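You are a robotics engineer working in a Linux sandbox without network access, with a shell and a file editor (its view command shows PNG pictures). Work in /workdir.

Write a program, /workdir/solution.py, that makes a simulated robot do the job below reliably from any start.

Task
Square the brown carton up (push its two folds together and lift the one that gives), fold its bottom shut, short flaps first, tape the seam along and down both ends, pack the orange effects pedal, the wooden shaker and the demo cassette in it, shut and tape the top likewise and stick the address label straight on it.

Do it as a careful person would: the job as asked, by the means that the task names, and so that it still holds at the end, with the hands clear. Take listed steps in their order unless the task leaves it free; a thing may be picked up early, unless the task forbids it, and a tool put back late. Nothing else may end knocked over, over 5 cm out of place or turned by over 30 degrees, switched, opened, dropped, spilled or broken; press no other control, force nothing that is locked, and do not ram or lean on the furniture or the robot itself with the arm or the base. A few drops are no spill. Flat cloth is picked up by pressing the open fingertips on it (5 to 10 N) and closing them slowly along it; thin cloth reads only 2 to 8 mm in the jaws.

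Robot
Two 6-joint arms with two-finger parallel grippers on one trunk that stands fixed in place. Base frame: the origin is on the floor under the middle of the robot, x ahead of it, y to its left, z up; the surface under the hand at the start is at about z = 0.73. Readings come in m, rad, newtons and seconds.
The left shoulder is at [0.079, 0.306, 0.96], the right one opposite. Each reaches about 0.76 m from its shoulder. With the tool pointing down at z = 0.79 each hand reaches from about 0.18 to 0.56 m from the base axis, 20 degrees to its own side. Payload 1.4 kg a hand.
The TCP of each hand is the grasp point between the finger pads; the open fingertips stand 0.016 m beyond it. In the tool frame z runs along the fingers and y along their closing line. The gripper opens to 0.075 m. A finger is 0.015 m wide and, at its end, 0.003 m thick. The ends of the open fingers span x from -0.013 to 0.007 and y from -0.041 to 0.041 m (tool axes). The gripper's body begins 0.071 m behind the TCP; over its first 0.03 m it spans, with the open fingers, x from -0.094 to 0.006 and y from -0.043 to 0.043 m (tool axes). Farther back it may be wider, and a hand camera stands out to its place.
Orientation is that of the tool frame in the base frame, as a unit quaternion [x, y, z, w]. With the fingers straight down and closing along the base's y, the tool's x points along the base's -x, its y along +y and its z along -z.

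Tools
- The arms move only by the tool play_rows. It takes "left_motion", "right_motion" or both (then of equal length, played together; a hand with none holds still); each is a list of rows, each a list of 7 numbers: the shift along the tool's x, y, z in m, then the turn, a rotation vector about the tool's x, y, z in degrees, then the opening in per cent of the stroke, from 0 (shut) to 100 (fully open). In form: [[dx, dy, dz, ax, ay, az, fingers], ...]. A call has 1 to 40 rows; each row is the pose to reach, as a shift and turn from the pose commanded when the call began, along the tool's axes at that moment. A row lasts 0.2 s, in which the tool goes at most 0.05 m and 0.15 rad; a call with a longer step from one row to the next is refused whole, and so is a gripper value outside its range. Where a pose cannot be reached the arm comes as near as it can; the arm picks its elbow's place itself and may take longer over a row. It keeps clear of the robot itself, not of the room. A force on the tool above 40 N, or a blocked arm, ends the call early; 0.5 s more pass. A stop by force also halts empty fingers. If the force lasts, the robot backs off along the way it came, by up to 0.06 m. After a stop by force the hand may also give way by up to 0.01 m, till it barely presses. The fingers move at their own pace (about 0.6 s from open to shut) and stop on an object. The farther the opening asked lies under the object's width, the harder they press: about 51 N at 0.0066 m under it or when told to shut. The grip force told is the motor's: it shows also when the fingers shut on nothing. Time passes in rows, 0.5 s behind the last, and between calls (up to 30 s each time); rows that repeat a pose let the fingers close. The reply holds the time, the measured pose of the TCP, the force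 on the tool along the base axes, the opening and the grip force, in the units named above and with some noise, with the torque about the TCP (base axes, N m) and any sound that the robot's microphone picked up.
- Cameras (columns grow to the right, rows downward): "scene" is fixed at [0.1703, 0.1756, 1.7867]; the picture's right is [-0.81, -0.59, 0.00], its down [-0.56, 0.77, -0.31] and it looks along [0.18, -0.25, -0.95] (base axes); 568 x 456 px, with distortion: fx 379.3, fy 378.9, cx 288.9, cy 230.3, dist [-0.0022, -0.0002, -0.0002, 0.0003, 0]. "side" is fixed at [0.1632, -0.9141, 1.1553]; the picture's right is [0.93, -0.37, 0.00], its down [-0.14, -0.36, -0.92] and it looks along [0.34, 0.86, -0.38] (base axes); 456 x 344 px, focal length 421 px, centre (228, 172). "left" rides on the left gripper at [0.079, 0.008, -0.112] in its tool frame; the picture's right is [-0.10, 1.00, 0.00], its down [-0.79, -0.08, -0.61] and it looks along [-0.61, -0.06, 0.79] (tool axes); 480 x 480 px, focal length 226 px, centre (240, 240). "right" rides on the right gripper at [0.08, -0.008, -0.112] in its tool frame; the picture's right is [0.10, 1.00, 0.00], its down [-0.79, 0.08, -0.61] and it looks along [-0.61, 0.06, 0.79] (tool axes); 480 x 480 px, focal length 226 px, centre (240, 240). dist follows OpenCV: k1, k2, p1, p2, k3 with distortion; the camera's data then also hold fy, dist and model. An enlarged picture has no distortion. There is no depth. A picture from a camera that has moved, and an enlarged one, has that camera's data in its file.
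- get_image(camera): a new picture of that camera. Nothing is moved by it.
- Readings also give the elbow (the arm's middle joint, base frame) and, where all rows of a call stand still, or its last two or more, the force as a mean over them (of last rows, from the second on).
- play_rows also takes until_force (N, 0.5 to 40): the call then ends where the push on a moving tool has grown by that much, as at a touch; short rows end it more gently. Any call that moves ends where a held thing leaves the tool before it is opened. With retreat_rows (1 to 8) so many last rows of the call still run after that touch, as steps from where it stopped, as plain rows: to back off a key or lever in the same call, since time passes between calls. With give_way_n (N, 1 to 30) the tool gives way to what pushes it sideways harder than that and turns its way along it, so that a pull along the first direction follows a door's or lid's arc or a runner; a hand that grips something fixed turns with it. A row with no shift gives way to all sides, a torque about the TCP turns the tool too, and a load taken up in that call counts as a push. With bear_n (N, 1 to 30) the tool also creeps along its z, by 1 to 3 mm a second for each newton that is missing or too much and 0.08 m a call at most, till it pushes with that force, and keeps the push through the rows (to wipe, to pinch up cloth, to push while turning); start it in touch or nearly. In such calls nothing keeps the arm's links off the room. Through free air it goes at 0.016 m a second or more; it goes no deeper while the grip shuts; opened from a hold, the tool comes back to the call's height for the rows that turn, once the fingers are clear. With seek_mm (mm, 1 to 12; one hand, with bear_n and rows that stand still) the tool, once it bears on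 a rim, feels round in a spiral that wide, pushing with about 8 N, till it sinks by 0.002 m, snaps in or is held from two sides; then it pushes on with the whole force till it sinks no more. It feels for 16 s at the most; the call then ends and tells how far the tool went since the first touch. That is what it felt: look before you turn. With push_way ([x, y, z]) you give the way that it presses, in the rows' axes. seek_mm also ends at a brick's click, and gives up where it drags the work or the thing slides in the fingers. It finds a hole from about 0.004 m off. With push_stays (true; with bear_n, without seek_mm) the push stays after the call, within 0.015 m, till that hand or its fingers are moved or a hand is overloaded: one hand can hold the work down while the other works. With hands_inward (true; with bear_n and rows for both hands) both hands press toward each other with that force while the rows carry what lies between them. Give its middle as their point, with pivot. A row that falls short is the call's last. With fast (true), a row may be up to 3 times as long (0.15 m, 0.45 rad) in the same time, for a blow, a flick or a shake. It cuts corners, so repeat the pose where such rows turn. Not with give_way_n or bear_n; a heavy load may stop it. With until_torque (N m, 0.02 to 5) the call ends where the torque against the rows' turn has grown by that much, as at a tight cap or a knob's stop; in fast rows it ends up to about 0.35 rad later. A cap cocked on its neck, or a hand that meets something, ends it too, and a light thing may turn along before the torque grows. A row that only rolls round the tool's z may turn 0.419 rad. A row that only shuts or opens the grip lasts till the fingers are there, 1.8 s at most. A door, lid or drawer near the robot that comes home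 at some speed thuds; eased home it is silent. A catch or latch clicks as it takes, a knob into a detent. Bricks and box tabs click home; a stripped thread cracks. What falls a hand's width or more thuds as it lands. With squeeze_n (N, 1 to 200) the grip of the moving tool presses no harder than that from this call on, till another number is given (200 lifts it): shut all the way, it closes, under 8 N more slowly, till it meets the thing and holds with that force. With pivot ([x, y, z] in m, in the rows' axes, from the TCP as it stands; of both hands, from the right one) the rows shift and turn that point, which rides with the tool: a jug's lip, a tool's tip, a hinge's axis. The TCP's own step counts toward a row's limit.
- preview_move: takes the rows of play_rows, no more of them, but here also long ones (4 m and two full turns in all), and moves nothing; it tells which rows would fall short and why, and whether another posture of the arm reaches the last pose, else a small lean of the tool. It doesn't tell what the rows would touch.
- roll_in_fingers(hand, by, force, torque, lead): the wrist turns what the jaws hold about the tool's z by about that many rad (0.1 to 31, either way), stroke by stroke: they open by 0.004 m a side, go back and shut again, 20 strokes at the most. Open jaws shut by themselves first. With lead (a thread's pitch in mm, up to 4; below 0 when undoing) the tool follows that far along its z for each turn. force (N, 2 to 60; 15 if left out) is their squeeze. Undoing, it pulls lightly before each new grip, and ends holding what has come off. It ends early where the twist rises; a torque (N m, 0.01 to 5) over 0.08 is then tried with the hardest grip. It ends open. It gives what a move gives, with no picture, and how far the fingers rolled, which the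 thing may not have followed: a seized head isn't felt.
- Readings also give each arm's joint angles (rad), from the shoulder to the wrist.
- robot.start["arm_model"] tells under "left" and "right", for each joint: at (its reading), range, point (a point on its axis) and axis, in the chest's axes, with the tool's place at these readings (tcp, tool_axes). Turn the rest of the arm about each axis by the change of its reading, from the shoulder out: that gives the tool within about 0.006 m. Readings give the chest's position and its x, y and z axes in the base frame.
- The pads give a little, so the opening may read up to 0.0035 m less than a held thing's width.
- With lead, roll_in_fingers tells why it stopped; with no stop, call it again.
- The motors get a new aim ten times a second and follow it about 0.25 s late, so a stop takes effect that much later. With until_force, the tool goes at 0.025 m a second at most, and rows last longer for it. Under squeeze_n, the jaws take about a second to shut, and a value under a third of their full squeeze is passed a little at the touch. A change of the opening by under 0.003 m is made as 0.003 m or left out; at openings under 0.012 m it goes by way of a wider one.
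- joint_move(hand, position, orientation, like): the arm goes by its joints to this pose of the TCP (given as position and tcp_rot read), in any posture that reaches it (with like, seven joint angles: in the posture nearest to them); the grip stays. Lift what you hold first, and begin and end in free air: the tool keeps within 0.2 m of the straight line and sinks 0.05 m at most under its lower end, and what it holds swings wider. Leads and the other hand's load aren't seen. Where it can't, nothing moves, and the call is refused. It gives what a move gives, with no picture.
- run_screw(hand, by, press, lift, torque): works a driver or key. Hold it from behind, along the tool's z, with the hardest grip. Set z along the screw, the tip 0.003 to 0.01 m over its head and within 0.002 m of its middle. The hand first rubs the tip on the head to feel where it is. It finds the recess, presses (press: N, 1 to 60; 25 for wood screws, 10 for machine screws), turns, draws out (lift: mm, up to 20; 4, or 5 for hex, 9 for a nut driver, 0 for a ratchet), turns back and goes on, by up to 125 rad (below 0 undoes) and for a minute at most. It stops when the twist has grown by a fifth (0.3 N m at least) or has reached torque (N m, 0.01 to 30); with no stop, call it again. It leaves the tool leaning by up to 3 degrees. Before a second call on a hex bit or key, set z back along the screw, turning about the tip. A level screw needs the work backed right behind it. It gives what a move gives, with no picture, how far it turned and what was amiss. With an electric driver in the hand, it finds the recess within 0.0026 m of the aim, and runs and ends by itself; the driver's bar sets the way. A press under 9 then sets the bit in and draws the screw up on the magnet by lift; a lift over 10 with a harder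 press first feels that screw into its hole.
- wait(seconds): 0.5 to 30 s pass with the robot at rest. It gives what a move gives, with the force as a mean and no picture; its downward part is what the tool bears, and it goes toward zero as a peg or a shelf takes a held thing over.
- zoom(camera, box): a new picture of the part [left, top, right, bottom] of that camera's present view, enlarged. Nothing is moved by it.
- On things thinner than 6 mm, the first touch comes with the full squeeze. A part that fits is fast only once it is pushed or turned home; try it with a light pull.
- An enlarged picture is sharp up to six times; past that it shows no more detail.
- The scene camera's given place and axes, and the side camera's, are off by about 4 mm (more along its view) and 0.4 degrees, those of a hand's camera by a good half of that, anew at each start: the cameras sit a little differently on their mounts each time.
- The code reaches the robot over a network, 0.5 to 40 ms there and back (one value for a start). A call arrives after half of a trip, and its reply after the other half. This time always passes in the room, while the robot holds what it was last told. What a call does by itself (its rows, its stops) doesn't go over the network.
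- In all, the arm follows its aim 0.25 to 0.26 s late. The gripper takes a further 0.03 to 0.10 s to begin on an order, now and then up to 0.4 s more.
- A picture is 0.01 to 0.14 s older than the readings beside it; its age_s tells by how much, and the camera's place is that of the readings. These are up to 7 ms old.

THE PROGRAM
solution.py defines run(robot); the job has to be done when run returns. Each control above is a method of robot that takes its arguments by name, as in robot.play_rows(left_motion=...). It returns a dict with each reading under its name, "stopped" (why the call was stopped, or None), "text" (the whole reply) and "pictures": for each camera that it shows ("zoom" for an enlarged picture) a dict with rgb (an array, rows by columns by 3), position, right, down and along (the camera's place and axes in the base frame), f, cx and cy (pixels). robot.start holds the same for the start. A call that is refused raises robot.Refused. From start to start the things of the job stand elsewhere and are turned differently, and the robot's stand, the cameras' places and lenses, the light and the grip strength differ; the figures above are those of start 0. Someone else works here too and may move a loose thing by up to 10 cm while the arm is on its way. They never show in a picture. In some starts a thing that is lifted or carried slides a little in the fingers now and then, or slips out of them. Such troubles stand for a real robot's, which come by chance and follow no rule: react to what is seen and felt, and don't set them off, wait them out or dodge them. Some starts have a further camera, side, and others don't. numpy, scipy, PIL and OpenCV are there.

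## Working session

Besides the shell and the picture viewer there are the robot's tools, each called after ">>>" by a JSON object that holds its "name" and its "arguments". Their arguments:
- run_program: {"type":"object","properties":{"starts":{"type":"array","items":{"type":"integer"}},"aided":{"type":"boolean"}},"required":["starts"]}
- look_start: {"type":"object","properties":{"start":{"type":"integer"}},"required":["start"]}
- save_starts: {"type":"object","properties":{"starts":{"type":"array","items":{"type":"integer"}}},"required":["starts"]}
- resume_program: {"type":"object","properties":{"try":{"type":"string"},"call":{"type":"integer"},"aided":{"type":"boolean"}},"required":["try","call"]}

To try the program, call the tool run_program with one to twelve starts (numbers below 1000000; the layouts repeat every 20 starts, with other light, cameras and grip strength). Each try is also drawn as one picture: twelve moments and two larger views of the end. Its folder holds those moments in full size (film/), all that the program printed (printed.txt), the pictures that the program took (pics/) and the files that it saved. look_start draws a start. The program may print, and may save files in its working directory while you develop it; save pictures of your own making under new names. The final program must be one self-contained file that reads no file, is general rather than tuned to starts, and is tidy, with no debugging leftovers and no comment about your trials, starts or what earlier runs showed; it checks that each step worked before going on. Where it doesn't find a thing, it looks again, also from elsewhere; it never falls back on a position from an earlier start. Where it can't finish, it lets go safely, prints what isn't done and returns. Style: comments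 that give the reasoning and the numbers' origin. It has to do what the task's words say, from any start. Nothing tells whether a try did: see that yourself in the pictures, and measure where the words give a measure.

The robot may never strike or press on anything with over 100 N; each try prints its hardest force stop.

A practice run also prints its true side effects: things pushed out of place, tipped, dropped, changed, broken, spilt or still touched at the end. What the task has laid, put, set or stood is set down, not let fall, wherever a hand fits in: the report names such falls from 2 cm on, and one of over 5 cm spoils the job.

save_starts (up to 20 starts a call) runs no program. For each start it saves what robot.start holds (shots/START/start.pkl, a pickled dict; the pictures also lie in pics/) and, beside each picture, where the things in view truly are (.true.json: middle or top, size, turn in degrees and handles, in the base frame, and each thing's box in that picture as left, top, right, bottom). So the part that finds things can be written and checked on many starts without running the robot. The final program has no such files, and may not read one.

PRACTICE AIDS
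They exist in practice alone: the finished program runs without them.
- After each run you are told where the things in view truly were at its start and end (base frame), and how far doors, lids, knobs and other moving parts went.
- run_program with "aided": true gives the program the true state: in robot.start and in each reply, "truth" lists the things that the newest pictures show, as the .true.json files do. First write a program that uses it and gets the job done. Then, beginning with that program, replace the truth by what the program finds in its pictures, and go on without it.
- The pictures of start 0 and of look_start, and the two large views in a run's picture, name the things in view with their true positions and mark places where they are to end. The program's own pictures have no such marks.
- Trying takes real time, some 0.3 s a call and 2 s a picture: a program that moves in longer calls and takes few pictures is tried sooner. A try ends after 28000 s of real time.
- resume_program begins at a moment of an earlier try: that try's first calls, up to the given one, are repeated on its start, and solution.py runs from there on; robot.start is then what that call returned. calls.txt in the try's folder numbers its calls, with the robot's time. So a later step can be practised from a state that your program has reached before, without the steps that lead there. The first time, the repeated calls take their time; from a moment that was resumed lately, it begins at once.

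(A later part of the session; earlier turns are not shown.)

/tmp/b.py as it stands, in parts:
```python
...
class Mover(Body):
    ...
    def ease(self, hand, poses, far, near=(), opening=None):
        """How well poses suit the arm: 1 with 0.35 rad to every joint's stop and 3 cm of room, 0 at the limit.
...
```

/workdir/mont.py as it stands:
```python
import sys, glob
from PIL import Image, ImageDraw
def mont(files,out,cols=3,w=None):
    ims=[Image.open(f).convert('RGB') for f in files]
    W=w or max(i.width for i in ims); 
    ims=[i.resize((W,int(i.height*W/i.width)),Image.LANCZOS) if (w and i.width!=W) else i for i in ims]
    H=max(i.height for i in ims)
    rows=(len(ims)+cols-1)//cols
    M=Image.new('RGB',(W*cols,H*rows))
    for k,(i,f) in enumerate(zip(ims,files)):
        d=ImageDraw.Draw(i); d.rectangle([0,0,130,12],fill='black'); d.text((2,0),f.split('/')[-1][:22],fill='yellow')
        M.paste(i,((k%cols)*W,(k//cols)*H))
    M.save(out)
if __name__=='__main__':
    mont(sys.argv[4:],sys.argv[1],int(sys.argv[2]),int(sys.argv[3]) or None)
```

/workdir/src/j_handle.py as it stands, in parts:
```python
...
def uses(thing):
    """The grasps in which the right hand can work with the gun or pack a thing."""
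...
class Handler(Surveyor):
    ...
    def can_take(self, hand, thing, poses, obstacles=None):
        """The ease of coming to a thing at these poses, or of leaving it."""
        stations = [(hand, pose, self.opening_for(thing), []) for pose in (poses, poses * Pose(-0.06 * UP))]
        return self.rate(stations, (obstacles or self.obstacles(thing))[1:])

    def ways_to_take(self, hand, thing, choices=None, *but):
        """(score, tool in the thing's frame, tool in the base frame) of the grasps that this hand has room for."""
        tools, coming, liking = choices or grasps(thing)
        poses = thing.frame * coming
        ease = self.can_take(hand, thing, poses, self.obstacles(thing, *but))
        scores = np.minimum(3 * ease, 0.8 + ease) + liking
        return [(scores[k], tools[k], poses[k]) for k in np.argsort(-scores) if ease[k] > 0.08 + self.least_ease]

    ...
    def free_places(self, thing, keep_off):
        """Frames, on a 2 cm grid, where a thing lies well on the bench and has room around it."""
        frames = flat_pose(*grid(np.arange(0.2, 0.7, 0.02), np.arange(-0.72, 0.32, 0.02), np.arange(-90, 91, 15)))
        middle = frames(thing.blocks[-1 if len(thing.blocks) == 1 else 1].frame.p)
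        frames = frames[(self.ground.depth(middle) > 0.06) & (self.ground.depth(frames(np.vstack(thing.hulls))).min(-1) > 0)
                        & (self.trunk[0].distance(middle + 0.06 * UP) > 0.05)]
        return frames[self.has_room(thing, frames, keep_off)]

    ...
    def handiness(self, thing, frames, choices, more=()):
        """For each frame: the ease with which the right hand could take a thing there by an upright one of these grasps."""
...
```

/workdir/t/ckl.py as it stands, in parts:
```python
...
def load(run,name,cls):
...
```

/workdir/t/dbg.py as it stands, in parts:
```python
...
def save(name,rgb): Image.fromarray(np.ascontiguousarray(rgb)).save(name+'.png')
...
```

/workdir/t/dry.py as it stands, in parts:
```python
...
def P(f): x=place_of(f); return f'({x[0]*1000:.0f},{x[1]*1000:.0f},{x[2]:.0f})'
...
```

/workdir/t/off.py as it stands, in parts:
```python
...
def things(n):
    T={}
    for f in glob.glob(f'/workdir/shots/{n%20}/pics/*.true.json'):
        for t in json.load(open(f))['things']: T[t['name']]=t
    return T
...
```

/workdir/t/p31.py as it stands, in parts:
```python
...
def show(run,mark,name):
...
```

```bash
cd /workdir; sed -n 355,420p runs/114_start40/log.txt | grep -v "File\|raise\|~~\|self\." | cut -c1-170; sed -n 308,358p runs/114_start40/log.txt | cut -c1-170 | tail -52; echo ======83; sed -n 239,247p runs/114_start83/log.txt| cut -c1-170; cd t; python3 -c "
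from p31 import *
show('114_start79','close1','tape gun')
show('114_start83','close1','tape gun')
"
```

```text
tape [[0.0, 0.0, 3.9], [0.5, 0.4, 1.9]]
resync right 0.039 0.07
tape [[3.4, 0.5, 0.9], [-10.1, -4.2, -1.3]]
resync right 0.017 0.09
arrange 0 -1.93 -7.71 [1.0, 1.0, 1.0, -1.93, -1.49, -0.49, -1.66]
TROUBLE Traceback (most recent call last):
    step()
a_base.Cramped: there is no room for the hands

resync right 0.011 0.1
[666 t=1209] track 0.97 [ 0.376  0.06  -4.122] 89 [90. 90. 90. 90.] | true th=-819 ftf=90 ltf=96 [0.375, 0.139, 0.782] -4 90 err [ 8. -3.  1.] -0.1
places [  0.44  -0.16 -54.  ] [0.8  0.64]
arrange 1 0.94 1.55 [1.0, 1.0, 0.96, 0.94, 1.0, 1.0, 1.0, 1.0]
twist [ 0.3762  0.06   -4.1224] [  0.44  -0.16 -58.  ] [array([-0.  , -0.5 , -0.87]), array([ 0.  ,  0.26, -0.97])]
[673 t=1250] peek twisted th=87 bbf=90 fbf=90 lbf=90 rbf=90 btf=90 ftf=90 ltf=96 [0.496, -0.103, 0.782] -50 90
[677 t=1264] track 0.98 [  0.44   -0.156 -50.338] 89 [90. 90. 90. 90.] | true th=87 btf=90 ftf=90 ltf=96 rtf=90 [0.496, -0.103, 0.782] -50 90 err [ 4. -5.  1.] -0.3
places [  0.44   -0.156 -50.338] [1.3 1.3]
places [  0.45   -0.16  -50.338] [1.37 1.28]
tape [[-0.0, -0.0, -0.1, 0.1, -0.0, 0.0, -0.0, -0.1, -0.0, 0.1, 0.0, -0.0, 0.1, -0.1, -0.0, 0.1, 8.9], [0.2, 0.1, -0.0, 0.1, 0.1, 0.2, -0.0, 0.1, 0.1, 0.0, 0.2, 0.2, 0.0,
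tape [[-0.0, 0.1, 1.9], [0.3, 0.2, -0.1]]
tape [[2.0, 2.1, 4.6], [-0.0, 0.0, -1.0]]
arrange 0 0.81 1.45 [1.0, 1.0, 1.0, 0.81, 1.0, 1.0, 0.89]
confirm tape gun 0.0 [ 114.  -184.7   36.2]
TROUBLE tape.py", line 152, in tape
a_base.Failed: the tape gun is not to be seen

[780 t=1443] track 0.98 [  0.44   -0.156 -50.197] 89 [90. 90. 90. 90.] | true th=87 btf=90 [0.496, -0.103, 0.782] -50 90 err [ 3. -5.  1.] -0.2
tape [[-0.0, -0.1, -0.1, 0.1, 0.0, -0.1, 0.1, -0.1, -0.0, -0.1, 0.1, 0.0, 0.0, -0.0, -0.1, 0.1, 9.3], [0.2, 0.0, 0.1, 0.0, 0.0, 0.1, -0.0, 0.1, 0.2, 0.2, 0.2, 0.1, 0.2, -
tape [[-0.0, 0.0, 1.9], [-0.0, 0.1, -0.1]]
tape [[2.0, 1.8, 3.6], [-0.0, 0.1, -0.5]]
arrange 0 0.8 1.44 [1.0, 1.0, 1.0, 0.8, 1.0, 1.0, 0.87]
confirm tape gun 0.0 [ 114.  -184.7   36.2]
TROUBLE tape.py", line 152, in tape
arrange 0 0.66 1.33 [1.0, 1.0, 1.0, 0.87, 0.76, 1.0, 0.69]
confirm tape gun 0.98 [ 1.6 -2.1  0.5]
[589 t=1051] taken tape gun right 0.0217 [ 0.26  0.   -0.97]
holder 1.0 [ 0.57  0.   -0.82]
flaps hold it up 15.0 [90. 74. 49. 49.]
[596 t=1073] peek held [-0.032  -0.0037  0.1043] [-2.5  2.4 16.8] th=87 bbf=90 fbf=90 lbf=90 btf=90 ftf=90 ltf=97 rtf=90 [0.48, -0.141, 0.782] -59 90
[597 t=1075] roll [-140.  -55.  -10.    0.    0.] [-141.   -2.  -51.] [-1. -0.  1.]
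[598 t=1078] roll [-118.  -62.  -10.    2.    0.] [-122.    1.  -62.] [ 3. -0. -0.]
[599 t=1080] roll [-120.  -62.  -10.    8.    0.] [-114.   -1.  -61.] [6. 0. 1.]
[600 t=1082] roll [-120.    0.  -10.    6.    0.] [-115.   -2.   -6.] [ 6. -0. -0.]
[601 t=1082] peek leg th=87 bbf=90 fbf=90 lbf=90 btf=90 ftf=90 ltf=97 rtf=90 [0.48, -0.141, 0.782] -59 90
[602 t=1084] roll [-120.    4.  -10.    0.    0.] [-123.   -1.    0.] [-0. -1.  1.]
[603 t=1086] roll [-108.   24.  -10.    0.    0.] [-109.   -2.   19.] [-0. -0.  0.]
[604 t=1086] roll [-100.   18.  -10.    0.    0.] [-102.    0.   19.] [ 1. -0.  2.]
[605 t=1088] roll [-100.   12.  -10.    0.    7.] [-106.    3.   16.] [1. 0. 8.]
[606 t=1091] roll [-40.  16.  -8.   1.   7.] [-104.    7.   15.] [ 4. -0.  5.]
[607 t=1091] peek first end th=87 bbf=90 fbf=90 lbf=90 btf=90 ftf=90 ltf=97 rtf=90 [0.48, -0.141, 0.782] -59 90
[611 t=1104] roll [20. 14. 15.  1.  7.] [-1. -2. 15.] [4. 1. 6.]
[612 t=1108] roll [50. 15. 35.  1.  7.] [ 32. -10.  14.] [4. 1. 6.]
[613 t=1111] roll [70. 14. 55.  1.  7.] [ 52. -14.  11.] [ 3. -0.  7.]
[614 t=1113] roll [85. 11. 62.  1.  7.] [ 65. -14.  10.] [4. 0. 6.]
[615 t=1113] peek top th=87 bbf=90 fbf=90 lbf=90 btf=90 ftf=90 ltf=96 rtf=90 [0.37, -0.016, 0.782] -56 90
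anchor [0.95] [  0.06 -45.    65.   -60.  ]
[619 t=1121] peek anchor [-0.0619  0.0478  0.1048] [-0.2 -1.8 13.5] th=87 bbf=90 fbf=90 rbf=90 btf=90 ftf=90 ltf=96 rtf=90 [0.37, -0.016, 0.782] -56 90
[620 t=1122] roll [71. 10. 62.  1.  6.] [ 63. -10.  10.] [ 1. -1.  6.]
[621 t=1124] roll [77. 10. 62.  1.  6.] [ 64. -10.  10.] [ 3. -0.  4.]
[622 t=1124] roll [83. 10. 62.  1.  6.] [ 66. -10.  10.] [4. 0. 4.]
[623 t=1125] roll [89. 10. 62.  1.  6.] [ 66. -13.  11.] [4. 1. 4.]
[624 t=1126] roll [95. 10. 62.  1.  6.] [ 77. -14.  14.] [ 1. -0.  7.]
[625 t=1127] roll [101.  10.  62.   1.   6.] [92. -6. 14.] [ 1. -1.  6.]
[626 t=1128] roll [107.  10.  62.   1.   4.] [101.  -3.  15.] [ 1. -1.  5.]
[627 t=1129] roll [113.  10.  62.   1.   4.] [108.  -2.  15.] [1. 0. 4.]
[628 t=1130] roll [119.  10.  62.   1.   4.] [114.  -1.  15.] [ 1. -0.  5.]
[629 t=1131] roll [125.  10.  62.   1.   4.] [121.  -1.  15.] [1. 0. 5.]
[630 t=1132] roll [131.  10.  62.   1.   4.] [127.  -1.  15.] [ 1. -0.  5.]
[631 t=1134] roll [127. -15.  62.  -2.   0.] [106. -10.  14.] [-1. -0.  5.]
[632 t=1136] roll [106. -44.  62.  -6.   1.] [ 48. -41.  -0.] [ 0. -0.  4.]
[633 t=1138] roll [106. -40.  56.  -6.   1.] [ 45. -39.  -4.] [-0.  1.  2.]
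[634 t=1139] roll [106. -64.  50.  -6.   1.] [ 34. -42. -16.] [1. 1. 7.]
[635 t=1139] peek second end [-0.0619  0.0477  0.1047] [ 0.2 -0.6 13.7] th=87 fbf=90 rbf=90 btf=90 ftf=90 ltf=96 rtf=90 [0.37, -0.016, 0.782] -56 90
[636 t=1143] roll [ 34. -16.  42.  -3.   0.] [  5. -17. -11.] [-1.  0. -0.]
[637 t=1145] roll [ 34. -16.  33.  -3.   0.] [  3. -16. -15.] [-1.  1.  0.]
[638 t=1148] roll [ 69. -16.  45.   0.   0.] [ 49. -11. -11.] [1. 0. 1.]
[639 t=1148] peek cut th=87 bbf=90 fbf=90 rbf=90 btf=90 ftf=90 ltf=96 rtf=90 [0.37, -0.016, 0.782] -56 90
resync right 0.014 0.06
[649 t=1169] track 0.97 [  0.308  -0.06  -56.049] 89 [90. 90. 90. 90.] | true th=87 ltf=96 rtf=90 [0.369, -0.015, 0.782] -56 90 err [ 3. -4.  1.] -0.0
tape [[0.1, -0.1, -0.1, 0.1, -0.0, 0.1, 0.1, 0.1, -0.2, -0.1, -0.2, -0.1, -0.1, 0.0, 0.1, 0.1, 9.0], [-0.2, 0.0, 0.2, -0.1, 0.1, 0.1, 0.1, 0.1, 0.2, 0.1, 0.1, 0.2, 0.1, 0
tape [[0.0, 0.0, 3.9], [0.5, 0.4, 1.9]]
resync right 0.039 0.07
tape [[3.4, 0.5, 0.9], [-10.1, -4.2, -1.3]]
resync right 0.017 0.09
======83
arrange 0 0.39 1.12 [1.0, 1.0, 0.79, 0.39, 0.97, 1.0, 0.98]
shift tape gun right 4.2 [ 0.5585 -0.5972 15.6631] [ 0.5  -0.54 45.  ]
confirm tape gun 0.85 [ 6.  -2.5 -1.2]
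[428 t=795] taken tape gun right 0.0218 [ 0.5  -0.   -0.87]
confirm tape gun 0.98 [ 3.9 -1.6  0.4]
[446 t=822] taken tape gun right 0.0218 [ 0.26  0.   -0.97]
[447 t=828]   !! stopped in row 30 (right hand): the held thing left the tool; the commanded pose is now the measured one
[461 t=847] track 0.98 [  0.367  -0.195 -64.065] 89 [90. 74. 49. 49.] | true th=89 bbf=47 fbf=50 rbf=87 [0.3, -0.231, 0.856] -64 90 err [-3.  3.  0.] -0.1
arrange 0 -0.02 -0.07 [1.0, 1.0, 0.87, -0.02, 0.83, 1.0, 0.66]
== 114_start79 tape gun (450,-466,3) home (450,-466,3) carton (437,-201,-58) {'cart': '(437,-201,-58)', 'effe': '(283,141,106)', 'cass': '(598,-103,96)', 'tape': '(450,-466,3)', 'labe': '(524,132,-8)', 'shak': '(396,148,151)'}
[]
right use -1.23 0 [('joint5', -1.23), ('pedestal.12:', 1.23)] [('joint5', -1.15), ('pedestal.12:', 1.5)]
right gr 1.0 10 [('pedestal.12:', 1.2), ('desk.2:', 2.73)] [('pedestal.12:', 1.49), ('joint2', 2.54)]
left gr -3.93 0 [('joint2', -3.93), ('carton.3:', -0.22)] [('joint2', -3.69), ('carton.3:', 0.38)]
== 114_start83 tape gun (559,-597,16) home (466,-509,13) carton (377,-219,-66) {'cart': '(377,-219,-66)', 'effe': '(461,61,9)', 'cass': '(607,-134,111)', 'tape': '(559,-597,16)', 'labe': '(579,67,6)', 'shak': '(463,-25,18)'}
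[]
right use -0.16 0 [('joint5', -0.16), ('pedestal.12:', 1.75)] [('joint5', -0.08), ('pedestal.12:', 1.6)]
right gr 1.0 3 [('joint2', 1.2), ('desk.2:', 1.71)] [('joint2', 1.43), ('pedestal.12:', 1.62)]
left gr -6.98 0 [('joint2', -6.98), ('carton.3:', -3.07)] [('joint2', -6.8), ('carton.3:', -2.62)]
```

View /workdir/runs/114_start79/film.png

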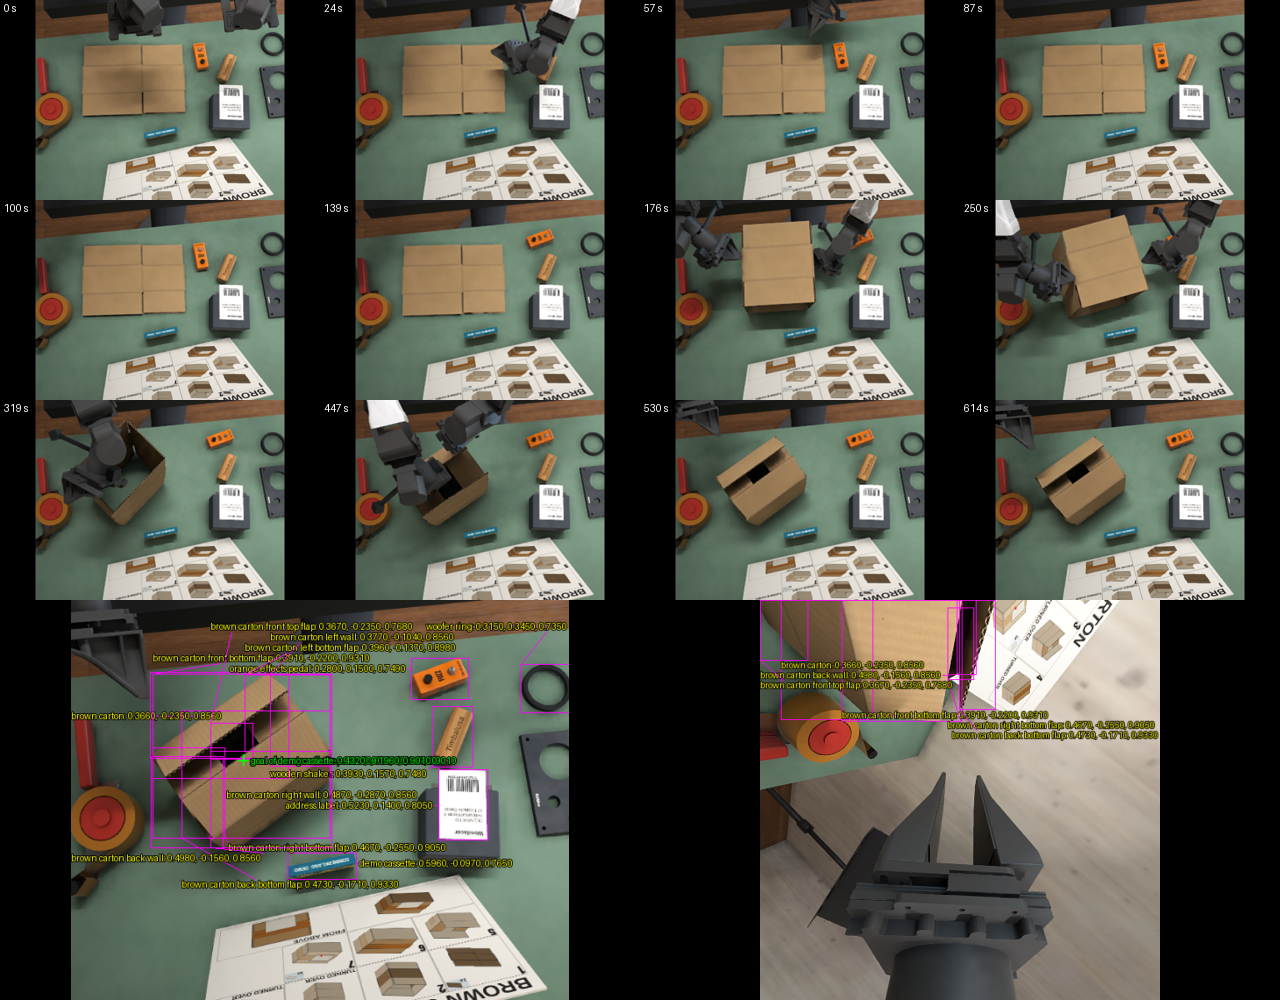

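```bash
cd /workdir/t; cat > p40.py <<'EOF'
from p31 import *
def why(run,mark):
    b=load(run,mark,Dry); t=b.things['tape gun']
    print('==',run,P(t.frame),'rim',np.round(b.ground.rim*1000).astype(int).tolist(), [z.name for z in b.zone])
    for name,keep in (('zone',b.zone),('none',[])):
        frames=b.free_places(t,keep); ease=b.handiness(t,frames,uses(t))
        print(name,len(ease),(ease>0.3).sum(),(ease>0.1).sum(),[P(frames[k])+f'{ease[k]:.2f}' for k in np.argsort(-ease)[:6]])
        for score,tool,pose in b.ways_to_take('right',t)[:10]:
            f=frames[ease>0.1]
            if len(f.p)==0: continue
            e=b.can_take('right',t,f*tool)
            print('   tool',round(score,2),np.round(tool.R[:,0],1),np.round(tool.R[:,2],2),'best',round(e.max(),2),P(f[e.argmax()]),round(ease[ease>0.1][e.argmax()],2), 'both', round(np.minimum(e,ease[ease>0.1]).max(),2))
why('114_start79','close1')
EOF
python3 p40.py; cd ..; grep -n "def reserve" -A42 src/k_open.py src/l_fold.py src/n_turn.py | cut -d: -f3- | cut -d- -f3- | head -90
```

```text
== 114_start79 (450,-466,3) rim [[850, -530], [850, 395], [205, 395], [205, -530]] ['arms', 'swept']
zone 151 0 1 ['(260,-420,-90)0.17', '(620,-400,45)0.04', '(280,-420,-75)-0.11', '(320,-440,-60)-1.00', '(360,-460,0)-1.00', '(360,-440,-45)-1.00']
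   tool 1.8 [-1.   0.  -0.3] [ 0.26  0.   -0.97] best 0.17 (260,-420,-90) 0.17 both 0.17
   tool 1.65 [-0.9  0.  -0.5] [ 0.5   0.   -0.87] best 0.17 (260,-420,-90) 0.17 both 0.17
   tool 1.65 [-1.  0.  0.] [ 0.  0. -1.] best 0.17 (260,-420,-90) 0.17 both 0.17
   tool 0.8 [-1.   0.  -0.3] [ 0.26  0.   -0.97] best 0.17 (260,-420,-90) 0.17 both 0.17
   tool 0.8 [-1.   0.  -0.3] [ 0.26  0.   -0.97] best 0.17 (260,-420,-90) 0.17 both 0.17
   tool 0.65 [-0.9  0.  -0.5] [ 0.5   0.   -0.87] best 0.17 (260,-420,-90) 0.17 both 0.17
   tool 0.65 [-0.9  0.  -0.5] [ 0.5   0.   -0.87] best 0.17 (260,-420,-90) 0.17 both 0.17
   tool 0.65 [-1.  0.  0.] [ 0.  0. -1.] best 0.17 (260,-420,-90) 0.17 both 0.17
   tool 0.12 [-1.   0.   0.3] [-0.26  0.   -0.97] best 0.17 (260,-420,-90) 0.17 both 0.17
   tool 0.05 [-1.   0.   0.3] [-0.26  0.   -0.97] best 0.17 (260,-420,-90) 0.17 both 0.17
none 562 13 30 ['(340,-420,30)0.75', '(320,-420,-75)0.70', '(500,-400,45)0.62', '(340,-400,30)0.59', '(520,-400,45)0.56', '(300,-400,-75)0.54']
   tool 1.8 [-1.   0.  -0.3] [ 0.26  0.   -0.97] best 1.0 (300,-420,-75) 0.54 both 0.75
   tool 1.65 [-0.9  0.  -0.5] [ 0.5   0.   -0.87] best 1.0 (320,-420,-75) 0.7 both 0.75
   tool 1.65 [-1.  0.  0.] [ 0.  0. -1.] best 1.0 (300,-420,-75) 0.54 both 0.75
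   tool 0.8 [-1.   0.  -0.3] [ 0.26  0.   -0.97] best 1.0 (300,-420,-75) 0.54 both 0.75
   tool 0.8 [-1.   0.  -0.3] [ 0.26  0.   -0.97] best 1.0 (300,-420,-75) 0.54 both 0.75
   tool 0.65 [-0.9  0.  -0.5] [ 0.5   0.   -0.87] best 1.0 (320,-420,-75) 0.7 both 0.75
   tool 0.65 [-0.9  0.  -0.5] [ 0.5   0.   -0.87] best 1.0 (320,-420,-75) 0.7 both 0.75
   tool 0.65 [-1.  0.  0.] [ 0.  0. -1.] best 1.0 (300,-420,-75) 0.54 both 0.75
   tool 0.12 [-1.   0.   0.3] [-0.26  0.   -0.97] best 1.0 (300,-420,-75) 0.54 both 0.75
   tool 0.05 [-1.   0.   0.3] [-0.26  0.   -0.97] best 1.0 (300,-420,-75) 0.54 both 0.75
    def reserve(self, tops):
        """Keep the best work place free of loose things from now on."""

        stations, swept = self.work_room(frames, tops)
        self.zone = self.room_for(stations, 0, swept)
        self.site = [upright(2 * LONG + 0.03, 2 * SHORT + 0.03, FIRST_TOP).within(frames[0])]


        """Slide the carton back if it has strayed to where the gun can't follow it."""

            here = self.work_places(tops, Pose.stack([self.carton.frame]))[1][0]
            frames, worth = self.work_places(tops)

                return
            self.drag(frames, worth)


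        """Turn the carton from its open end onto the taped one."""
        carton = self.carton


                self.swing(pivot)
                self.track("lying")
            self.stand((SECOND_TOP,))
            # The two ends have the same outline; only the tape tells them apart.

                self.reserve((SECOND_TOP,))
                return self.bring_to_work((SECOND_TOP,))
            carton.reshape(sealed=False, flaps=np.full(4, 90.0))
        raise Failed("the carton does not turn over")




                self.stand_up(*self.work_places(tops))

            raise Failed("the carton does not stand up")

    @staticmethod

        """A hand with its fingertips at an end wall, at stage k of the swing; its axes are given in the carton's frame."""
        ahead, up, roll = SWING[k]
        return frame * tipped(pivot + vec(SIDE[hand] * (LONG + CARD / 2 + gap), ahead, up), axes @ turn(UP, roll * (hand == "left")))
```

```bash
cd /workdir; cat pk.sh; ./pk.sh 114_start40 3 420 "60[0-9].*(leg|first)" "61[0-9].*top" 2>&1 | tail -3; ls runs/114_start40/pics | sed -n 1,5p; ls runs/114_start40/pics | wc -l
```

```text
#!/bin/bash
# pk.sh run cols width tag... : montage of the peek pictures whose log line matches
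d=/workdir/runs/$1; cols=$2; w=$3; shift 3
python3 - "$d" "$cols" "$w" "$@" <<'P'
import sys,re,os,glob,subprocess
d,cols,w=sys.argv[1:4]; out=[]
for l in open(d+'/peeks.txt'):
    n,tag=l.strip().split(' ',1)
    if any(re.search(t,tag) for t in sys.argv[4:]): out.append(f'{d}/pk{n}.png')
subprocess.run(['python3','/workdir/mont.py','/workdir/v/a.png',cols,w]+out)
P
Traceback (most recent call last):
  File "<stdin>", line 4, in <module>
ValueError: not enough values to unpack (expected 2, got 1)
000_left.json
000_left.png
000_right.json
000_right.png
000_scene.json
520
```

```bash
cd /workdir; cat runs/114_start40/peeks.txt | tail -22 | cut -c1-60; grep -n "tape gun\|gun" runs/114_start83/log.txt | grep -v "File\|self\.\|raise" | tail -12 | cut -c1-200; tail -30 runs/114_start83/calls.txt | cut -c1-120 | head -3; python3 - <<'E'
from PIL import Image
im=Image.open('/workdir/runs/114_start83/film.png'); print(im.size); im.crop((0,400,1280,1000)).save('/workdir/v/a.png')
E
```

```text
246 short held [ 0. -2. -0.] [-0.319  0.385 -0.866]
342 held [-0.03   -0.0023  0.1785] [-1.5  2.6 15.9]
347 leg
353 first end
361 top
365 anchor [-0.0622  0.0476  0.1794] [ 0.3  1.1 12.7]
375 second end [-0.0604  0.049   0.1791] [ 0.8 -0.4 12.4]
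379 cut
405 swing [-106.  -23.   95.] [-7.  0.  1.] [106. -27.  88.]
407 hangs
409 
411 down
546 short held [-1.  0.  1.] [-0.4338  0.2487 -0.866 ]
596 held [-0.032  -0.0037  0.1043] [-2.5  2.4 16.8]
601 leg
607 first end
615 top
619 anchor [-0.0619  0.0478  0.1048] [-0.2 -1.8 13.5]
635 second end [-0.0619  0.0477  0.1047] [ 0.2 -0.6 13.7]
639 cut
673 twisted
983 failed
124:[235 t=431] taken tape gun right 0.0218 [ 0.5  -0.   -0.87]
240:shift tape gun right 4.2 [ 0.5585 -0.5972 15.6631] [ 0.5  -0.54 45.  ]
241:confirm tape gun 0.85 [ 6.  -2.5 -1.2]
242:[428 t=795] taken tape gun right 0.0218 [ 0.5  -0.   -0.87]
243:confirm tape gun 0.98 [ 3.9 -1.6  0.4]
244:[446 t=822] taken tape gun right 0.0218 [ 0.26  0.   -0.97]
283:a_base.Cramped: the tape gun can't be moved
303:a_base.Cramped: the tape gun can't be moved
313:shift tape gun right 0.81 [ 0.5774 -0.6558 30.6187] [ 0.48 -0.56 45.  ]
314:confirm tape gun 0.62 [ 6.2  4.7 23.3]
325:a_base.Cramped: the tape gun can't be moved
336:a_base.Cramped: the tape gun can't be moved
518 978.0 s zoom
519 978.0 s zoom
520 978.1 s zoom
(1280, 1000)
```

View /workdir/v/a.png

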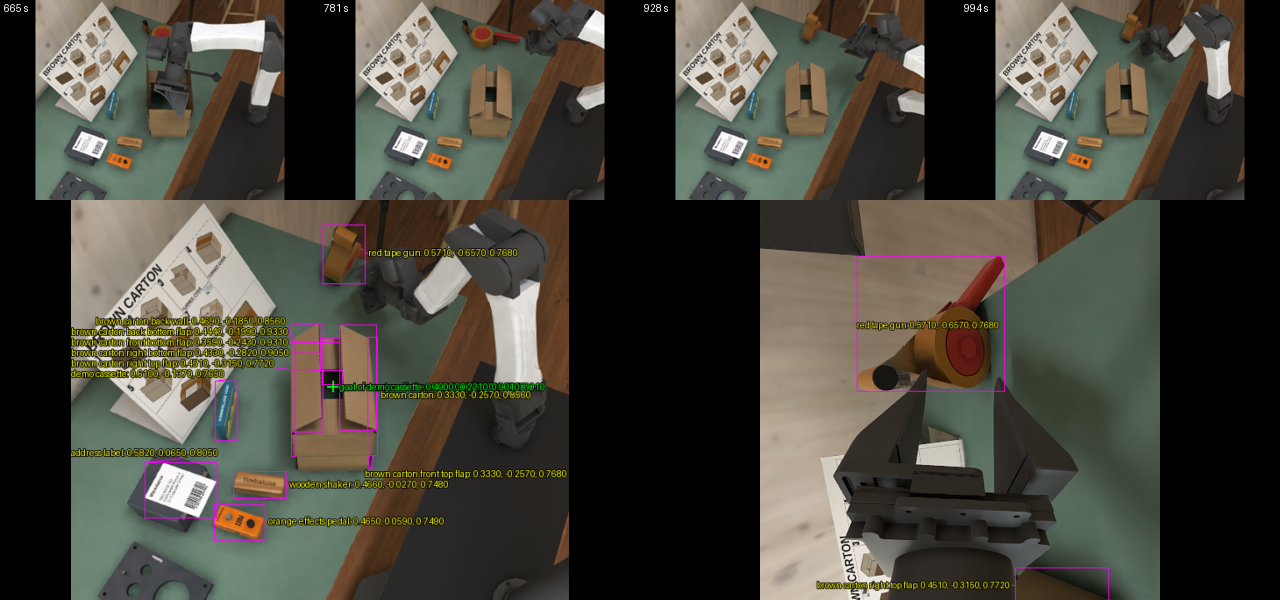

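```bash
cd /workdir; python3 mont.py v/a.png 3 420 runs/114_start40/pk601.png runs/114_start40/pk607.png runs/114_start40/pk615.png; grep -n "MARK shaker" -A32 runs/114_start78/log.txt | grep -v "File\|raise\|~~\|self\." | cut -c1-200; for d in runs/11[234]_*; do grep -h "roll \[-4[0-9]\.\|roll \[-5[0-9]\.\|roll \[-6[0-9]\." $d/log.txt | awk -v d=$(basename $d) '{print d,$0}'; done | cut -c1-110 | awk '{print}' | sed 's/roll//' | head -90
```

```text
207:MARK shaker call 420 t=748 real 41 MB 267
208-shift cassette left 2.3 [ 0.6194 -0.0051 88.8638] [ 0.32  0.04 30.  ]
209-confirm cassette 0.87 [ 1.6  3.2 -2.4]
210-[428 t=761] taken cassette left 0.0162 [-0.26 -0.48 -0.84]
211-confirm cassette 0.54 [ 0.5  1.1 -0.1]
212-[446 t=790] taken cassette right 0.0162 [-0.09 -0.   -1.  ]
213-stow cassette -15 0.243 0.9 [0.32 0.34 0.35 0.36 0.35 0.42 0.48]
214-[447 t=794]   !! stopped in row 20 (right hand): the held thing left the tool; the commanded pose is now the measured one
215-[448 t=796]   !! ["right hand out of reach, approached as far as the arm can: row 3 (row 3: the arm can't take that pose from this posture; short by 0.007 m and 0.0 rad)"]
216-shift cassette left 2.08 [ 0.661   0.0183 83.7384] [ 0.32  0.04 45.  ]
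217-confirm cassette 0.46 [-21.6  10.3   7.1]
218-shift cassette left 2.1 [ 0.661   0.0191 83.5551] [ 0.32  0.04 45.  ]
219-shift cassette left 2.06 [ 0.6622  0.0191 83.4127] [ 0.32  0.04 45.  ]
220-confirm cassette 0.54 [-19.2   7.7  -1.5]
221-shift cassette left 2.06 [ 0.6621  0.0192 83.501 ] [ 0.32  0.04 45.  ]
234-a_base.Failed: the cassette could not be moved
235-
236-[494 t=875] track 0.97 [  0.458  -0.122 -47.207] 89 [0. 0. 0. 0.] | true th=89 bbf=90 ltf=6 [0.511, -0.065, 0.782] -46 90 err [ 5. -6.  1.] -1.2
237-shift cassette left 2.07 [ 0.6622  0.0193 83.3087] [ 0.32  0.04 75.  ]
238-confirm cassette 0.55 [-20.    7.5  -2.7]
239-shift cassette left 2.05 [ 0.6622  0.0187 83.5742] [ 0.32  0.04 75.  ]
112_start46 [283 t=482]  [-40.  17.  -8.   1.   7.] [-46.   2.  18.] [ 1. -0.  8.]
112_start46 [555 t=966]  [-40.  17.  -8.   1.   7.] [-48.   5.  18.] [1. 0. 7.]
112_start47 [263 t=439]  [-42.  10.  -8.   1.   7.] [-47.   3.  10.] [1. 0. 7.]
112_start55 [303 t=513]  [-40.  13.  -8.   1.   7.] [-46.   1.  12.] [1. 1. 8.]
112_start55 [588 t=1018]  [-40.  14.  -8.   1.   7.] [-47.   4.  14.] [1. 0. 8.]
112_start56 [437 t=916]  [-40.  10.  -8.   1.   7.] [-46.   3.  10.] [1. 1. 8.]
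112_start57 [427 t=780]  [-40.   6.  -8.   1.   7.] [-46.   1.   6.] [ 2. -0.  8.]
112_start57 [691 t=1241]  [-40.   9.  -8.   1.   7.] [-46.   1.   9.] [ 2. -1.  7.]
112_start58 [312 t=499]  [-40.  19.  -8.   1.   7.] [-43.   3.  20.] [1. 1. 8.]
112_start58 [606 t=1022]  [-40.  21.  -8.   1.   7.] [-47.   2.  22.] [1. 1. 7.]
112_start59 [286 t=506]  [-40.  11.  -8.   1.   7.] [-49.   5.  11.] [ 2. -0.  9.]
112_start59 [598 t=1071]  [-40.  13.  -8.   1.   7.] [-45.   2.  13.] [2. 1. 7.]
112_start63 [275 t=473]  [-40.   8.  -8.   1.   7.] [-45.  -0.   8.] [ 1. -0.  6.]
112_start63 [546 t=953]  [-40.   9.  -8.   1.   7.] [-45.  -0.   9.] [ 1. -0.  7.]
112_start65 [272 t=468]  [-40.  13.  -8.   1.   7.] [-45.   2.  13.] [1. 0. 8.]
112_start65 [534 t=920]  [-40.  14.  -8.   1.   7.] [-48.   2.  14.] [1. 0. 7.]
112_start72 [342 t=592]  [-40.  11.  -8.   1.   7.] [-44.  -4.  11.] [1. 1. 7.]
112_start76 [360 t=692]  [-40.   8.  -8.   1.   7.] [-45.   1.   8.] [1. 1. 8.]
112_start76 [456 t=894]  [-40.  15.  -8.   1.   7.] [-46.   3.  16.] [0. 0. 8.]
112_start76 [748 t=1410]  [-40.  16.  -8.   1.   7.] [-48.   2.  17.] [2. 1. 8.]
113_start40 [354 t=624]  [-40.  13.  -8.   1.   7.] [-46.   4.  14.] [2. 0. 8.]
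113_start47 [256 t=425]  [-40.   9.  -8.   1.   7.] [-45.   2.   9.] [1. 1. 7.]
113_start47 [518 t=892]  [-40.  11.  -8.   1.   7.] [-46.   2.  11.] [1. 0. 8.]
113_start56 [402 t=746]  [-40.   9.  -8.   1.   7.] [-44.   2.   9.] [1. 1. 7.]
113_start61 [270 t=476]  [-40.  11.  -8.   1.   7.] [-42.   0.  10.] [ 2. -0.  8.]
113_start61 [574 t=1006]  [-40.  12.  -8.   1.   7.] [-44.   2.  12.] [ 1. -0.  7.]
113_start62 [369 t=690]  [-40.  12.  -8.   1.   7.] [-45.   1.  12.] [1. 0. 7.]
113_start62 [659 t=1204]  [-40.  18.  -8.   1.   7.] [-47.   1.  18.] [1. 2. 7.]
113_start64 [298 t=506]  [-40.   6.  -8.   1.   7.] [-43.   1.   6.] [ 2. -0.  6.]
113_start64 [618 t=1044]  [-40.   7.  -8.   1.   7.] [-45.   1.   7.] [1. 0. 8.]
113_start68 [421 t=740]  [-40.  14.  -8.   1.   7.] [-46.   3.  15.] [ 1. -0.  7.]
113_start68 [709 t=1241]  [-40.  17.  -8.   1.   7.] [-47.   3.  18.] [2. 0. 8.]
113_start69 [267 t=466]  [-40.   6.  -8.   1.   7.] [-43.   1.   6.] [2. 1. 8.]
113_start69 [341 t=611]  [-40.  12.  -8.   1.   7.] [-43.   3.  13.] [1. 1. 7.]
113_start69 [422 t=762]  [-40.   6.  -8.   1.   7.] [-43.   2.   6.] [1. 0. 7.]
113_start69 [730 t=1311]  [-40.   9.  -8.   1.   7.] [-44.   2.   8.] [ 1. -1.  6.]
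113_start69 [797 t=1438]  [-40.  18.  -8.   1.   7.] [-47.   3.  19.] [-0. -1.  6.]
113_start71 [310 t=557]  [-40.   9.  -8.   1.   7.] [-45.   0.   9.] [1. 0. 6.]
113_start71 [580 t=1054]  [-41.  18.  -8.   1.   7.] [-44.   1.  18.] [2. 0. 7.]
113_start72 [328 t=542]  [-40.  14.  -8.   1.   7.] [-44.  -6.  14.] [1. 1. 7.]
113_start73 [334 t=583]  [-40.   8.  -8.   1.   7.] [-45.   1.   7.] [1. 1. 7.]
113_start73 [575 t=1010]  [-40.  10.  -8.   1.   7.] [-44.   1.   9.] [1. 0. 7.]
113_start74 [270 t=460]  [-40.  10.  -8.   1.   7.] [-43.   1.  10.] [0. 0. 7.]
113_start74 [550 t=938]  [-40.  11.  -8.   1.   7.] [-45.   2.  11.] [1. 0. 7.]
114_start40 [352 t=627]  [-40.  10.  -8.   1.   7.] [-43.   1.  11.] [ 1. -0.  8.]
114_start40 [606 t=1091]  [-40.  16.  -8.   1.   7.] [-104.    7.   15.] [ 4. -0.  5.]
114_start56 [331 t=666]  [-40.   9.  -8.   1.   7.] [-45.   1.   9.] [2. 0. 7.]
114_start66 [275 t=488]  [-40.  14.  -8.   1.   7.] [-44.   0.  14.] [1. 1. 8.]
114_start66 [534 t=983]  [-40.  15.  -8.   1.   7.] [-44.   2.  15.] [1. 0. 8.]
114_start72 [330 t=560]  [-40.  11.  -8.   1.   7.] [-46.   1.  12.] [1. 1. 7.]
114_start72 [617 t=1088]  [-40.  11.  -8.   1.   7.] [-44.   2.  12.] [1. 0. 7.]
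114_start75 [307 t=532]  [-40.  14.  -8.   1.   7.] [-46.   2.  14.] [1. 0. 7.]
114_start75 [650 t=1156]  [-40.  16.  -8.   1.   7.] [-46.   2.  16.] [1. 1. 6.]
114_start77 [277 t=501]  [-40.   9.  -8.   1.   7.] [-43.   2.   9.] [2. 1. 7.]
114_start77 [553 t=1000]  [-40.  12.  -8.   1.   7.] [-46.   2.  13.] [1. 0. 8.]
114_start78 [287 t=486]  [-40.  12.  -8.   1.   7.] [-45.   2.  12.] [1. 1. 7.]
114_start85 [270 t=468]  [-40.   8.  -8.   1.   7.] [-44.   2.   7.] [-0. -1.  6.]
114_start85 [593 t=1043]  [-40.  10.  -8.   1.   7.] [-44.   1.  10.] [1. 1. 7.]
114_start90 [259 t=445]  [-40.   8.  -8.   1.   7.] [-46.   1.   8.] [1. 0. 7.]
114_start90 [554 t=973]  [-40.   6.  -8.   1.   7.] [-45.   2.   6.] [1. 0. 7.]
114_start96 [327 t=636]  [-40.   9.  -8.   1.   7.] [-45.   2.   9.] [ 1. -0.  8.]
114_start96 [400 t=783]  [-40.  12.  -8.   1.   7.] [-46.   6.  12.] [1. 0. 8.]
114_start96 [708 t=1354]  [-40.  13.  -8.   1.   7.] [-49.   4.  14.] [1. 0. 8.]
```

View /workdir/v/a.png

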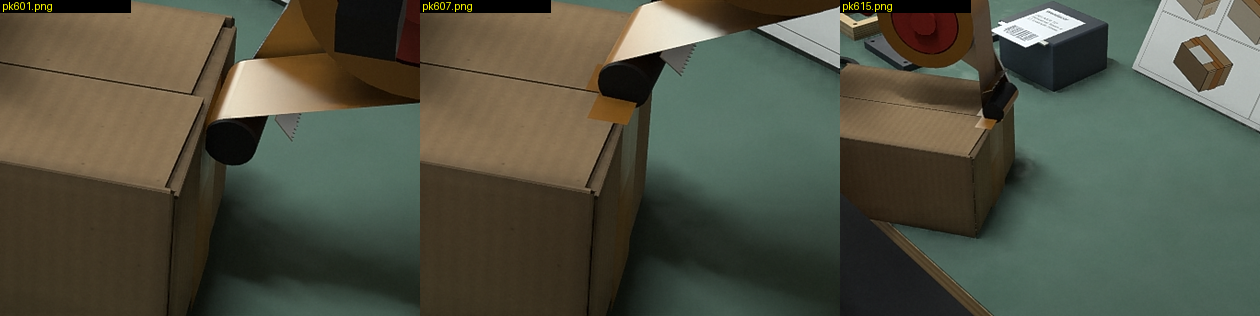

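```bash
cd /workdir; for d in runs/10[78]_* runs/11[234]_*; do awk -v d=$(basename $d) -v last="$(tail -1 $d/marks.txt | cut -d' ' -f1)" '/ taken /{ if(held && $4 $5==name) {} ; name=$4; t0=$2; c0=$1; line=$0} /held thing left/{print d, last, name, c0, t0, "->", $1,$2, $7}' $d/log.txt; done; ls -d runs/10[78]_* runs/11[234]_* | wc -l; echo; for d in runs/11[234]_*; do grep -h "roll \[-1[0-9][0-9]\. *12\. *-10\. *0\. *7" -B1 $d/log.txt | sed 's/.*\] \[\(-1*[0-9]*\)\..*\] \[.*/\1/' | paste - - | awk '{printf "%d ", $2-$1}'; done; echo
```

```text
107_start16 pedal cassette [102 t=169] -> [242 t=445] 2
107_start17 tidy cassette [468 t=862] -> [508 t=929] 2
107_start17 tidy cassette [468 t=862] -> [529 t=957] 3
107_start20 tidy tape [74 t=120] -> [193 t=329] 2
107_start20 tidy tape [74 t=120] -> [194 t=329] 1
107_start20 tidy cassette [428 t=789] -> [478 t=860] 1
107_start21 turn    -> [164 t=278] 1
107_start26 tidy cassette [80 t=128] -> [211 t=363] 3
107_start26 tidy cassette [80 t=128] -> [232 t=392] 3
107_start26 tidy cassette [446 t=803] -> [497 t=878] 2
107_start27 tidy cassette [411 t=737] -> [462 t=807] 1
107_start35 tidy effects [90 t=145] -> [197 t=339] 2
107_start35 tidy cassette [432 t=791] -> [482 t=869] 2
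107_start38 tidy tape [76 t=111] -> [184 t=300] 3
107_start38 tidy tape [274 t=449] -> [361 t=645] 8
107_start38 tidy cassette [447 t=786] -> [498 t=862] 3
107_start43 tidy    -> [174 t=298] 2
107_start43 tidy    -> [175 t=299] 2
107_start43 tidy cassette [422 t=765] -> [473 t=838] 2
107_start52 tidy cassette [491 t=906] -> [541 t=982] 2
107_start52 tidy cassette [491 t=906] -> [542 t=983] 3
107_start52 tidy cassette [491 t=906] -> [543 t=983] 2
107_start9 tidy    -> [154 t=255] 2
107_start9 tidy cassette [525 t=971] -> [584 t=1059] 2
108_start21 tidy    -> [169 t=281] 2
108_start21 tidy cassette [442 t=787] -> [491 t=859] 2
108_start21 tidy cassette [442 t=787] -> [492 t=860] 2
108_start24 tidy    -> [144 t=244] 2
108_start24 tidy    -> [164 t=273] 2
108_start24 tidy cassette [453 t=802] -> [482 t=845] 3
108_start24 tidy cassette [453 t=802] -> [502 t=872] 2
108_start24 tidy cassette [453 t=802] -> [503 t=873] 2
108_start25 cassette    -> [164 t=270] 2
108_start25 cassette    -> [165 t=271] 1
108_start28 tidy effects [74 t=113] -> [165 t=282] 2
108_start28 tidy effects [74 t=113] -> [185 t=310] 2
108_start28 tidy effects [74 t=113] -> [186 t=311] 1
108_start28 tidy cassette [434 t=783] -> [484 t=856] 2
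108_start29 tidy    -> [166 t=283] 2
108_start29 tidy    -> [167 t=284] 2
108_start29 tidy cassette [383 t=693] -> [444 t=787] 2
108_start29 tidy cassette [383 t=693] -> [445 t=788] 1
108_start31 tidy cassette [96 t=159] -> [212 t=388] 2
108_start31 tidy cassette [96 t=159] -> [213 t=388] 2
108_start31 tidy cassette [439 t=824] -> [489 t=898] 2
108_start34 tidy cassette [90 t=135] -> [164 t=267] 2
108_start34 tidy cassette [468 t=805] -> [527 t=898] 2
108_start53 tidy cassette [108 t=169] -> [227 t=399] 2
108_start53 tidy cassette [445 t=812] -> [476 t=857] 2
108_start53 tidy cassette [445 t=812] -> [497 t=885] 1
108_start70 tidy    -> [167 t=275] 2
108_start70 tidy    -> [168 t=275] 2
112_start46 tidy cassette [82 t=123] -> [172 t=296] 3
112_start46 tidy cassette [82 t=123] -> [193 t=324] 2
112_start46 tidy cassette [417 t=735] -> [469 t=815] 2
112_start47 close1 tape [74 t=113] -> [172 t=274] 2
112_start47 close1 tape [321 t=544] -> [322 t=545] 5
112_start55 tidy effects [92 t=131] -> [181 t=299] 3
112_start55 tidy effects [92 t=131] -> [201 t=326] 2
112_start55 tidy cassette [458 t=810] -> [488 t=856] 3
112_start56 pedal cassette [94 t=159] -> [324 t=696] 2
112_start57 tidy cassette [198 t=343] -> [298 t=560] 2
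112_start57 tidy cassette [198 t=343] -> [319 t=588] 2
112_start57 tidy cassette [564 t=1033] -> [594 t=1079] 3
112_start57 tidy cassette [564 t=1033] -> [613 t=1104] 2
112_start57 tidy cassette [564 t=1033] -> [614 t=1105] 3
112_start57 tidy cassette [564 t=1033] -> [615 t=1107] 2
112_start57 tidy cassette [564 t=1033] -> [616 t=1107] 2
112_start58 tidy tape [112 t=143] -> [204 t=313] 1
112_start58 tidy tape [112 t=143] -> [225 t=342] 1
112_start58 tidy cassette [469 t=801] -> [517 t=870] 2
112_start58 tidy cassette [469 t=801] -> [518 t=872] 3
112_start58 tidy cassette [469 t=801] -> [519 t=873] 2
112_start59 tidy cassette [441 t=800] -> [442 t=801] 2
112_start59 tidy cassette [465 t=846] -> [517 t=927] 2
112_start59 tidy cassette [465 t=846] -> [518 t=928] 2
112_start63 tidy tape [74 t=112] -> [183 t=305] 2
112_start63 tidy tape [74 t=112] -> [184 t=305] 2
112_start63 tidy cassette [411 t=737] -> [440 t=779] 2
112_start63 tidy cassette [411 t=737] -> [460 t=805] 2
112_start63 tidy cassette [411 t=737] -> [461 t=806] 2
112_start65 tidy    -> [145 t=248] 2
112_start65 tidy    -> [165 t=276] 2
112_start65 tidy cassette [406 t=712] -> [457 t=787] 2
112_start72 pedal cassette [103 t=146] -> [195 t=333] 1
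112_start76 tidy cassette [91 t=138] -> [246 t=469] 3
112_start76 tidy cassette [91 t=138] -> [247 t=469] 2
112_start76 tidy cassette [620 t=1208] -> [673 t=1285] 2
112_start76 tidy cassette [620 t=1208] -> [674 t=1286] 2
113_start40 shaker tape [74 t=109] -> [234 t=398] 2
113_start47 tidy tape [74 t=110] -> [168 t=264] 2
113_start47 tidy tape [74 t=110] -> [169 t=265] 2
113_start47 tidy cassette [386 t=682] -> [436 t=753] 3
113_start61 tidy cassette [439 t=790] -> [468 t=837] 2
113_start61 tidy cassette [439 t=790] -> [469 t=837] 1
113_start61 tidy cassette [439 t=790] -> [490 t=864] 2
113_start61 tidy cassette [439 t=790] -> [491 t=866] 2
113_start62 tidy cassette [119 t=202] -> [260 t=486] 2
113_start64 tidy cassette [80 t=119] -> [108 t=162] 7
113_start64 tidy cassette [80 t=119] -> [186 t=313] 2
113_start64 tidy cassette [80 t=119] -> [187 t=314] 2
113_start64 tidy cassette [489 t=838] -> [539 t=911] 2
113_start64 tidy cassette [489 t=838] -> [540 t=912] 3
113_start68 tidy effects [74 t=113] -> [297 t=523] 3
113_start68 tidy tape [374 t=658] -> [375 t=659] 2
113_start69 tidy    -> [164 t=276] 1
113_start69 tidy cassette [585 t=1071] -> [642 t=1164] 2
113_start69 tidy cassette [585 t=1071] -> [643 t=1165] 3
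113_start69 tidy cassette [585 t=1071] -> [644 t=1166] 2
113_start71 tidy cassette [102 t=163] -> [220 t=397] 2
113_start71 tidy cassette [102 t=163] -> [221 t=398] 2
113_start71 tidy cassette [102 t=163] -> [222 t=399] 2
113_start71 tidy tape [293 t=520] -> [382 t=725] 8
113_start71 tidy cassette [450 t=843] -> [480 t=887] 2
113_start71 tidy cassette [450 t=843] -> [500 t=915] 2
113_start71 tidy cassette [450 t=843] -> [501 t=915] 1
113_start73 tidy cassette [111 t=175] -> [176 t=295] 6
113_start73 tidy cassette [111 t=175] -> [230 t=389] 2
113_start73 tidy cassette [111 t=175] -> [231 t=390] 2
113_start73 tidy cassette [449 t=806] -> [498 t=876] 2
113_start73 tidy cassette [449 t=806] -> [499 t=876] 2
113_start74 tidy cassette [91 t=139] -> [165 t=270] 2
113_start74 tidy cassette [91 t=139] -> [186 t=298] 2
113_start74 tidy cassette [419 t=731] -> [468 t=801] 2
114_start40 close2 effects [123 t=206] -> [232 t=405] 2
114_start40 close2 effects [123 t=206] -> [233 t=406] 2
114_start40 close2 tape [302 t=530] -> [303 t=531] 4
114_start40 close2 shaker [443 t=812] -> [444 t=815] 10
114_start66 tidy tape [258 t=449] -> [352 t=668] 8
114_start66 tidy cassette [408 t=767] -> [458 t=842] 2
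114_start66 tidy cassette [408 t=767] -> [459 t=844] 2
114_start72 tidy cassette [119 t=178] -> [227 t=370] 2
114_start72 tidy cassette [119 t=178] -> [228 t=371] 1
114_start72 tidy cassette [485 t=865] -> [537 t=947] 2
114_start75 tidy effects [90 t=139] -> [202 t=342] 2
114_start75 tidy tape [617 t=1096] -> [618 t=1098] 7
114_start77 tidy cassette [424 t=782] -> [475 t=856] 2
114_start77 tidy cassette [424 t=782] -> [476 t=857] 2
114_start78 shaker tape [74 t=109] -> [161 t=275] 1
114_start78 shaker tape [74 t=109] -> [182 t=304] 2
114_start78 shaker cassette [446 t=790] -> [447 t=794] 20
114_start83 close1 tape [235 t=431] -> [342 t=652] 2
114_start83 close1 tape [235 t=431] -> [363 t=681] 2
114_start83 close1 tape [446 t=822] -> [447 t=828] 30
114_start85 tidy    -> [164 t=276] 2
114_start85 tidy cassette [454 t=810] -> [493 t=880] 3
114_start85 tidy cassette [454 t=810] -> [513 t=906] 2
114_start85 tidy cassette [454 t=810] -> [514 t=907] 2
114_start90 tidy cassette [423 t=754] -> [454 t=806] 1
114_start96 tidy tape [384 t=746] -> [473 t=951] 6
114_start96 tidy cassette [578 t=1141] -> [608 t=1188] 3
60

-16 -108 120 -1 0 -101 103 -1 0 -100 102 -3 -110 121 0 -101 101 0 -100 100 0 -100 103 3 0 -101 102 -2 -4 -1 -101 101 0 0 -101 102 0 -102 103 1 -102 99 -2 -103 106 3 -100 101 1 -101 99 -15 -2 -106 121 0 -2 -100 101 0 -102 101 -2 -102 106 0 -2 -101 102 -1 -100 101 -3 -101 104 1 -100 101 -1 1 -102 102 0 -100 99 -2 -100 102 -1 
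```

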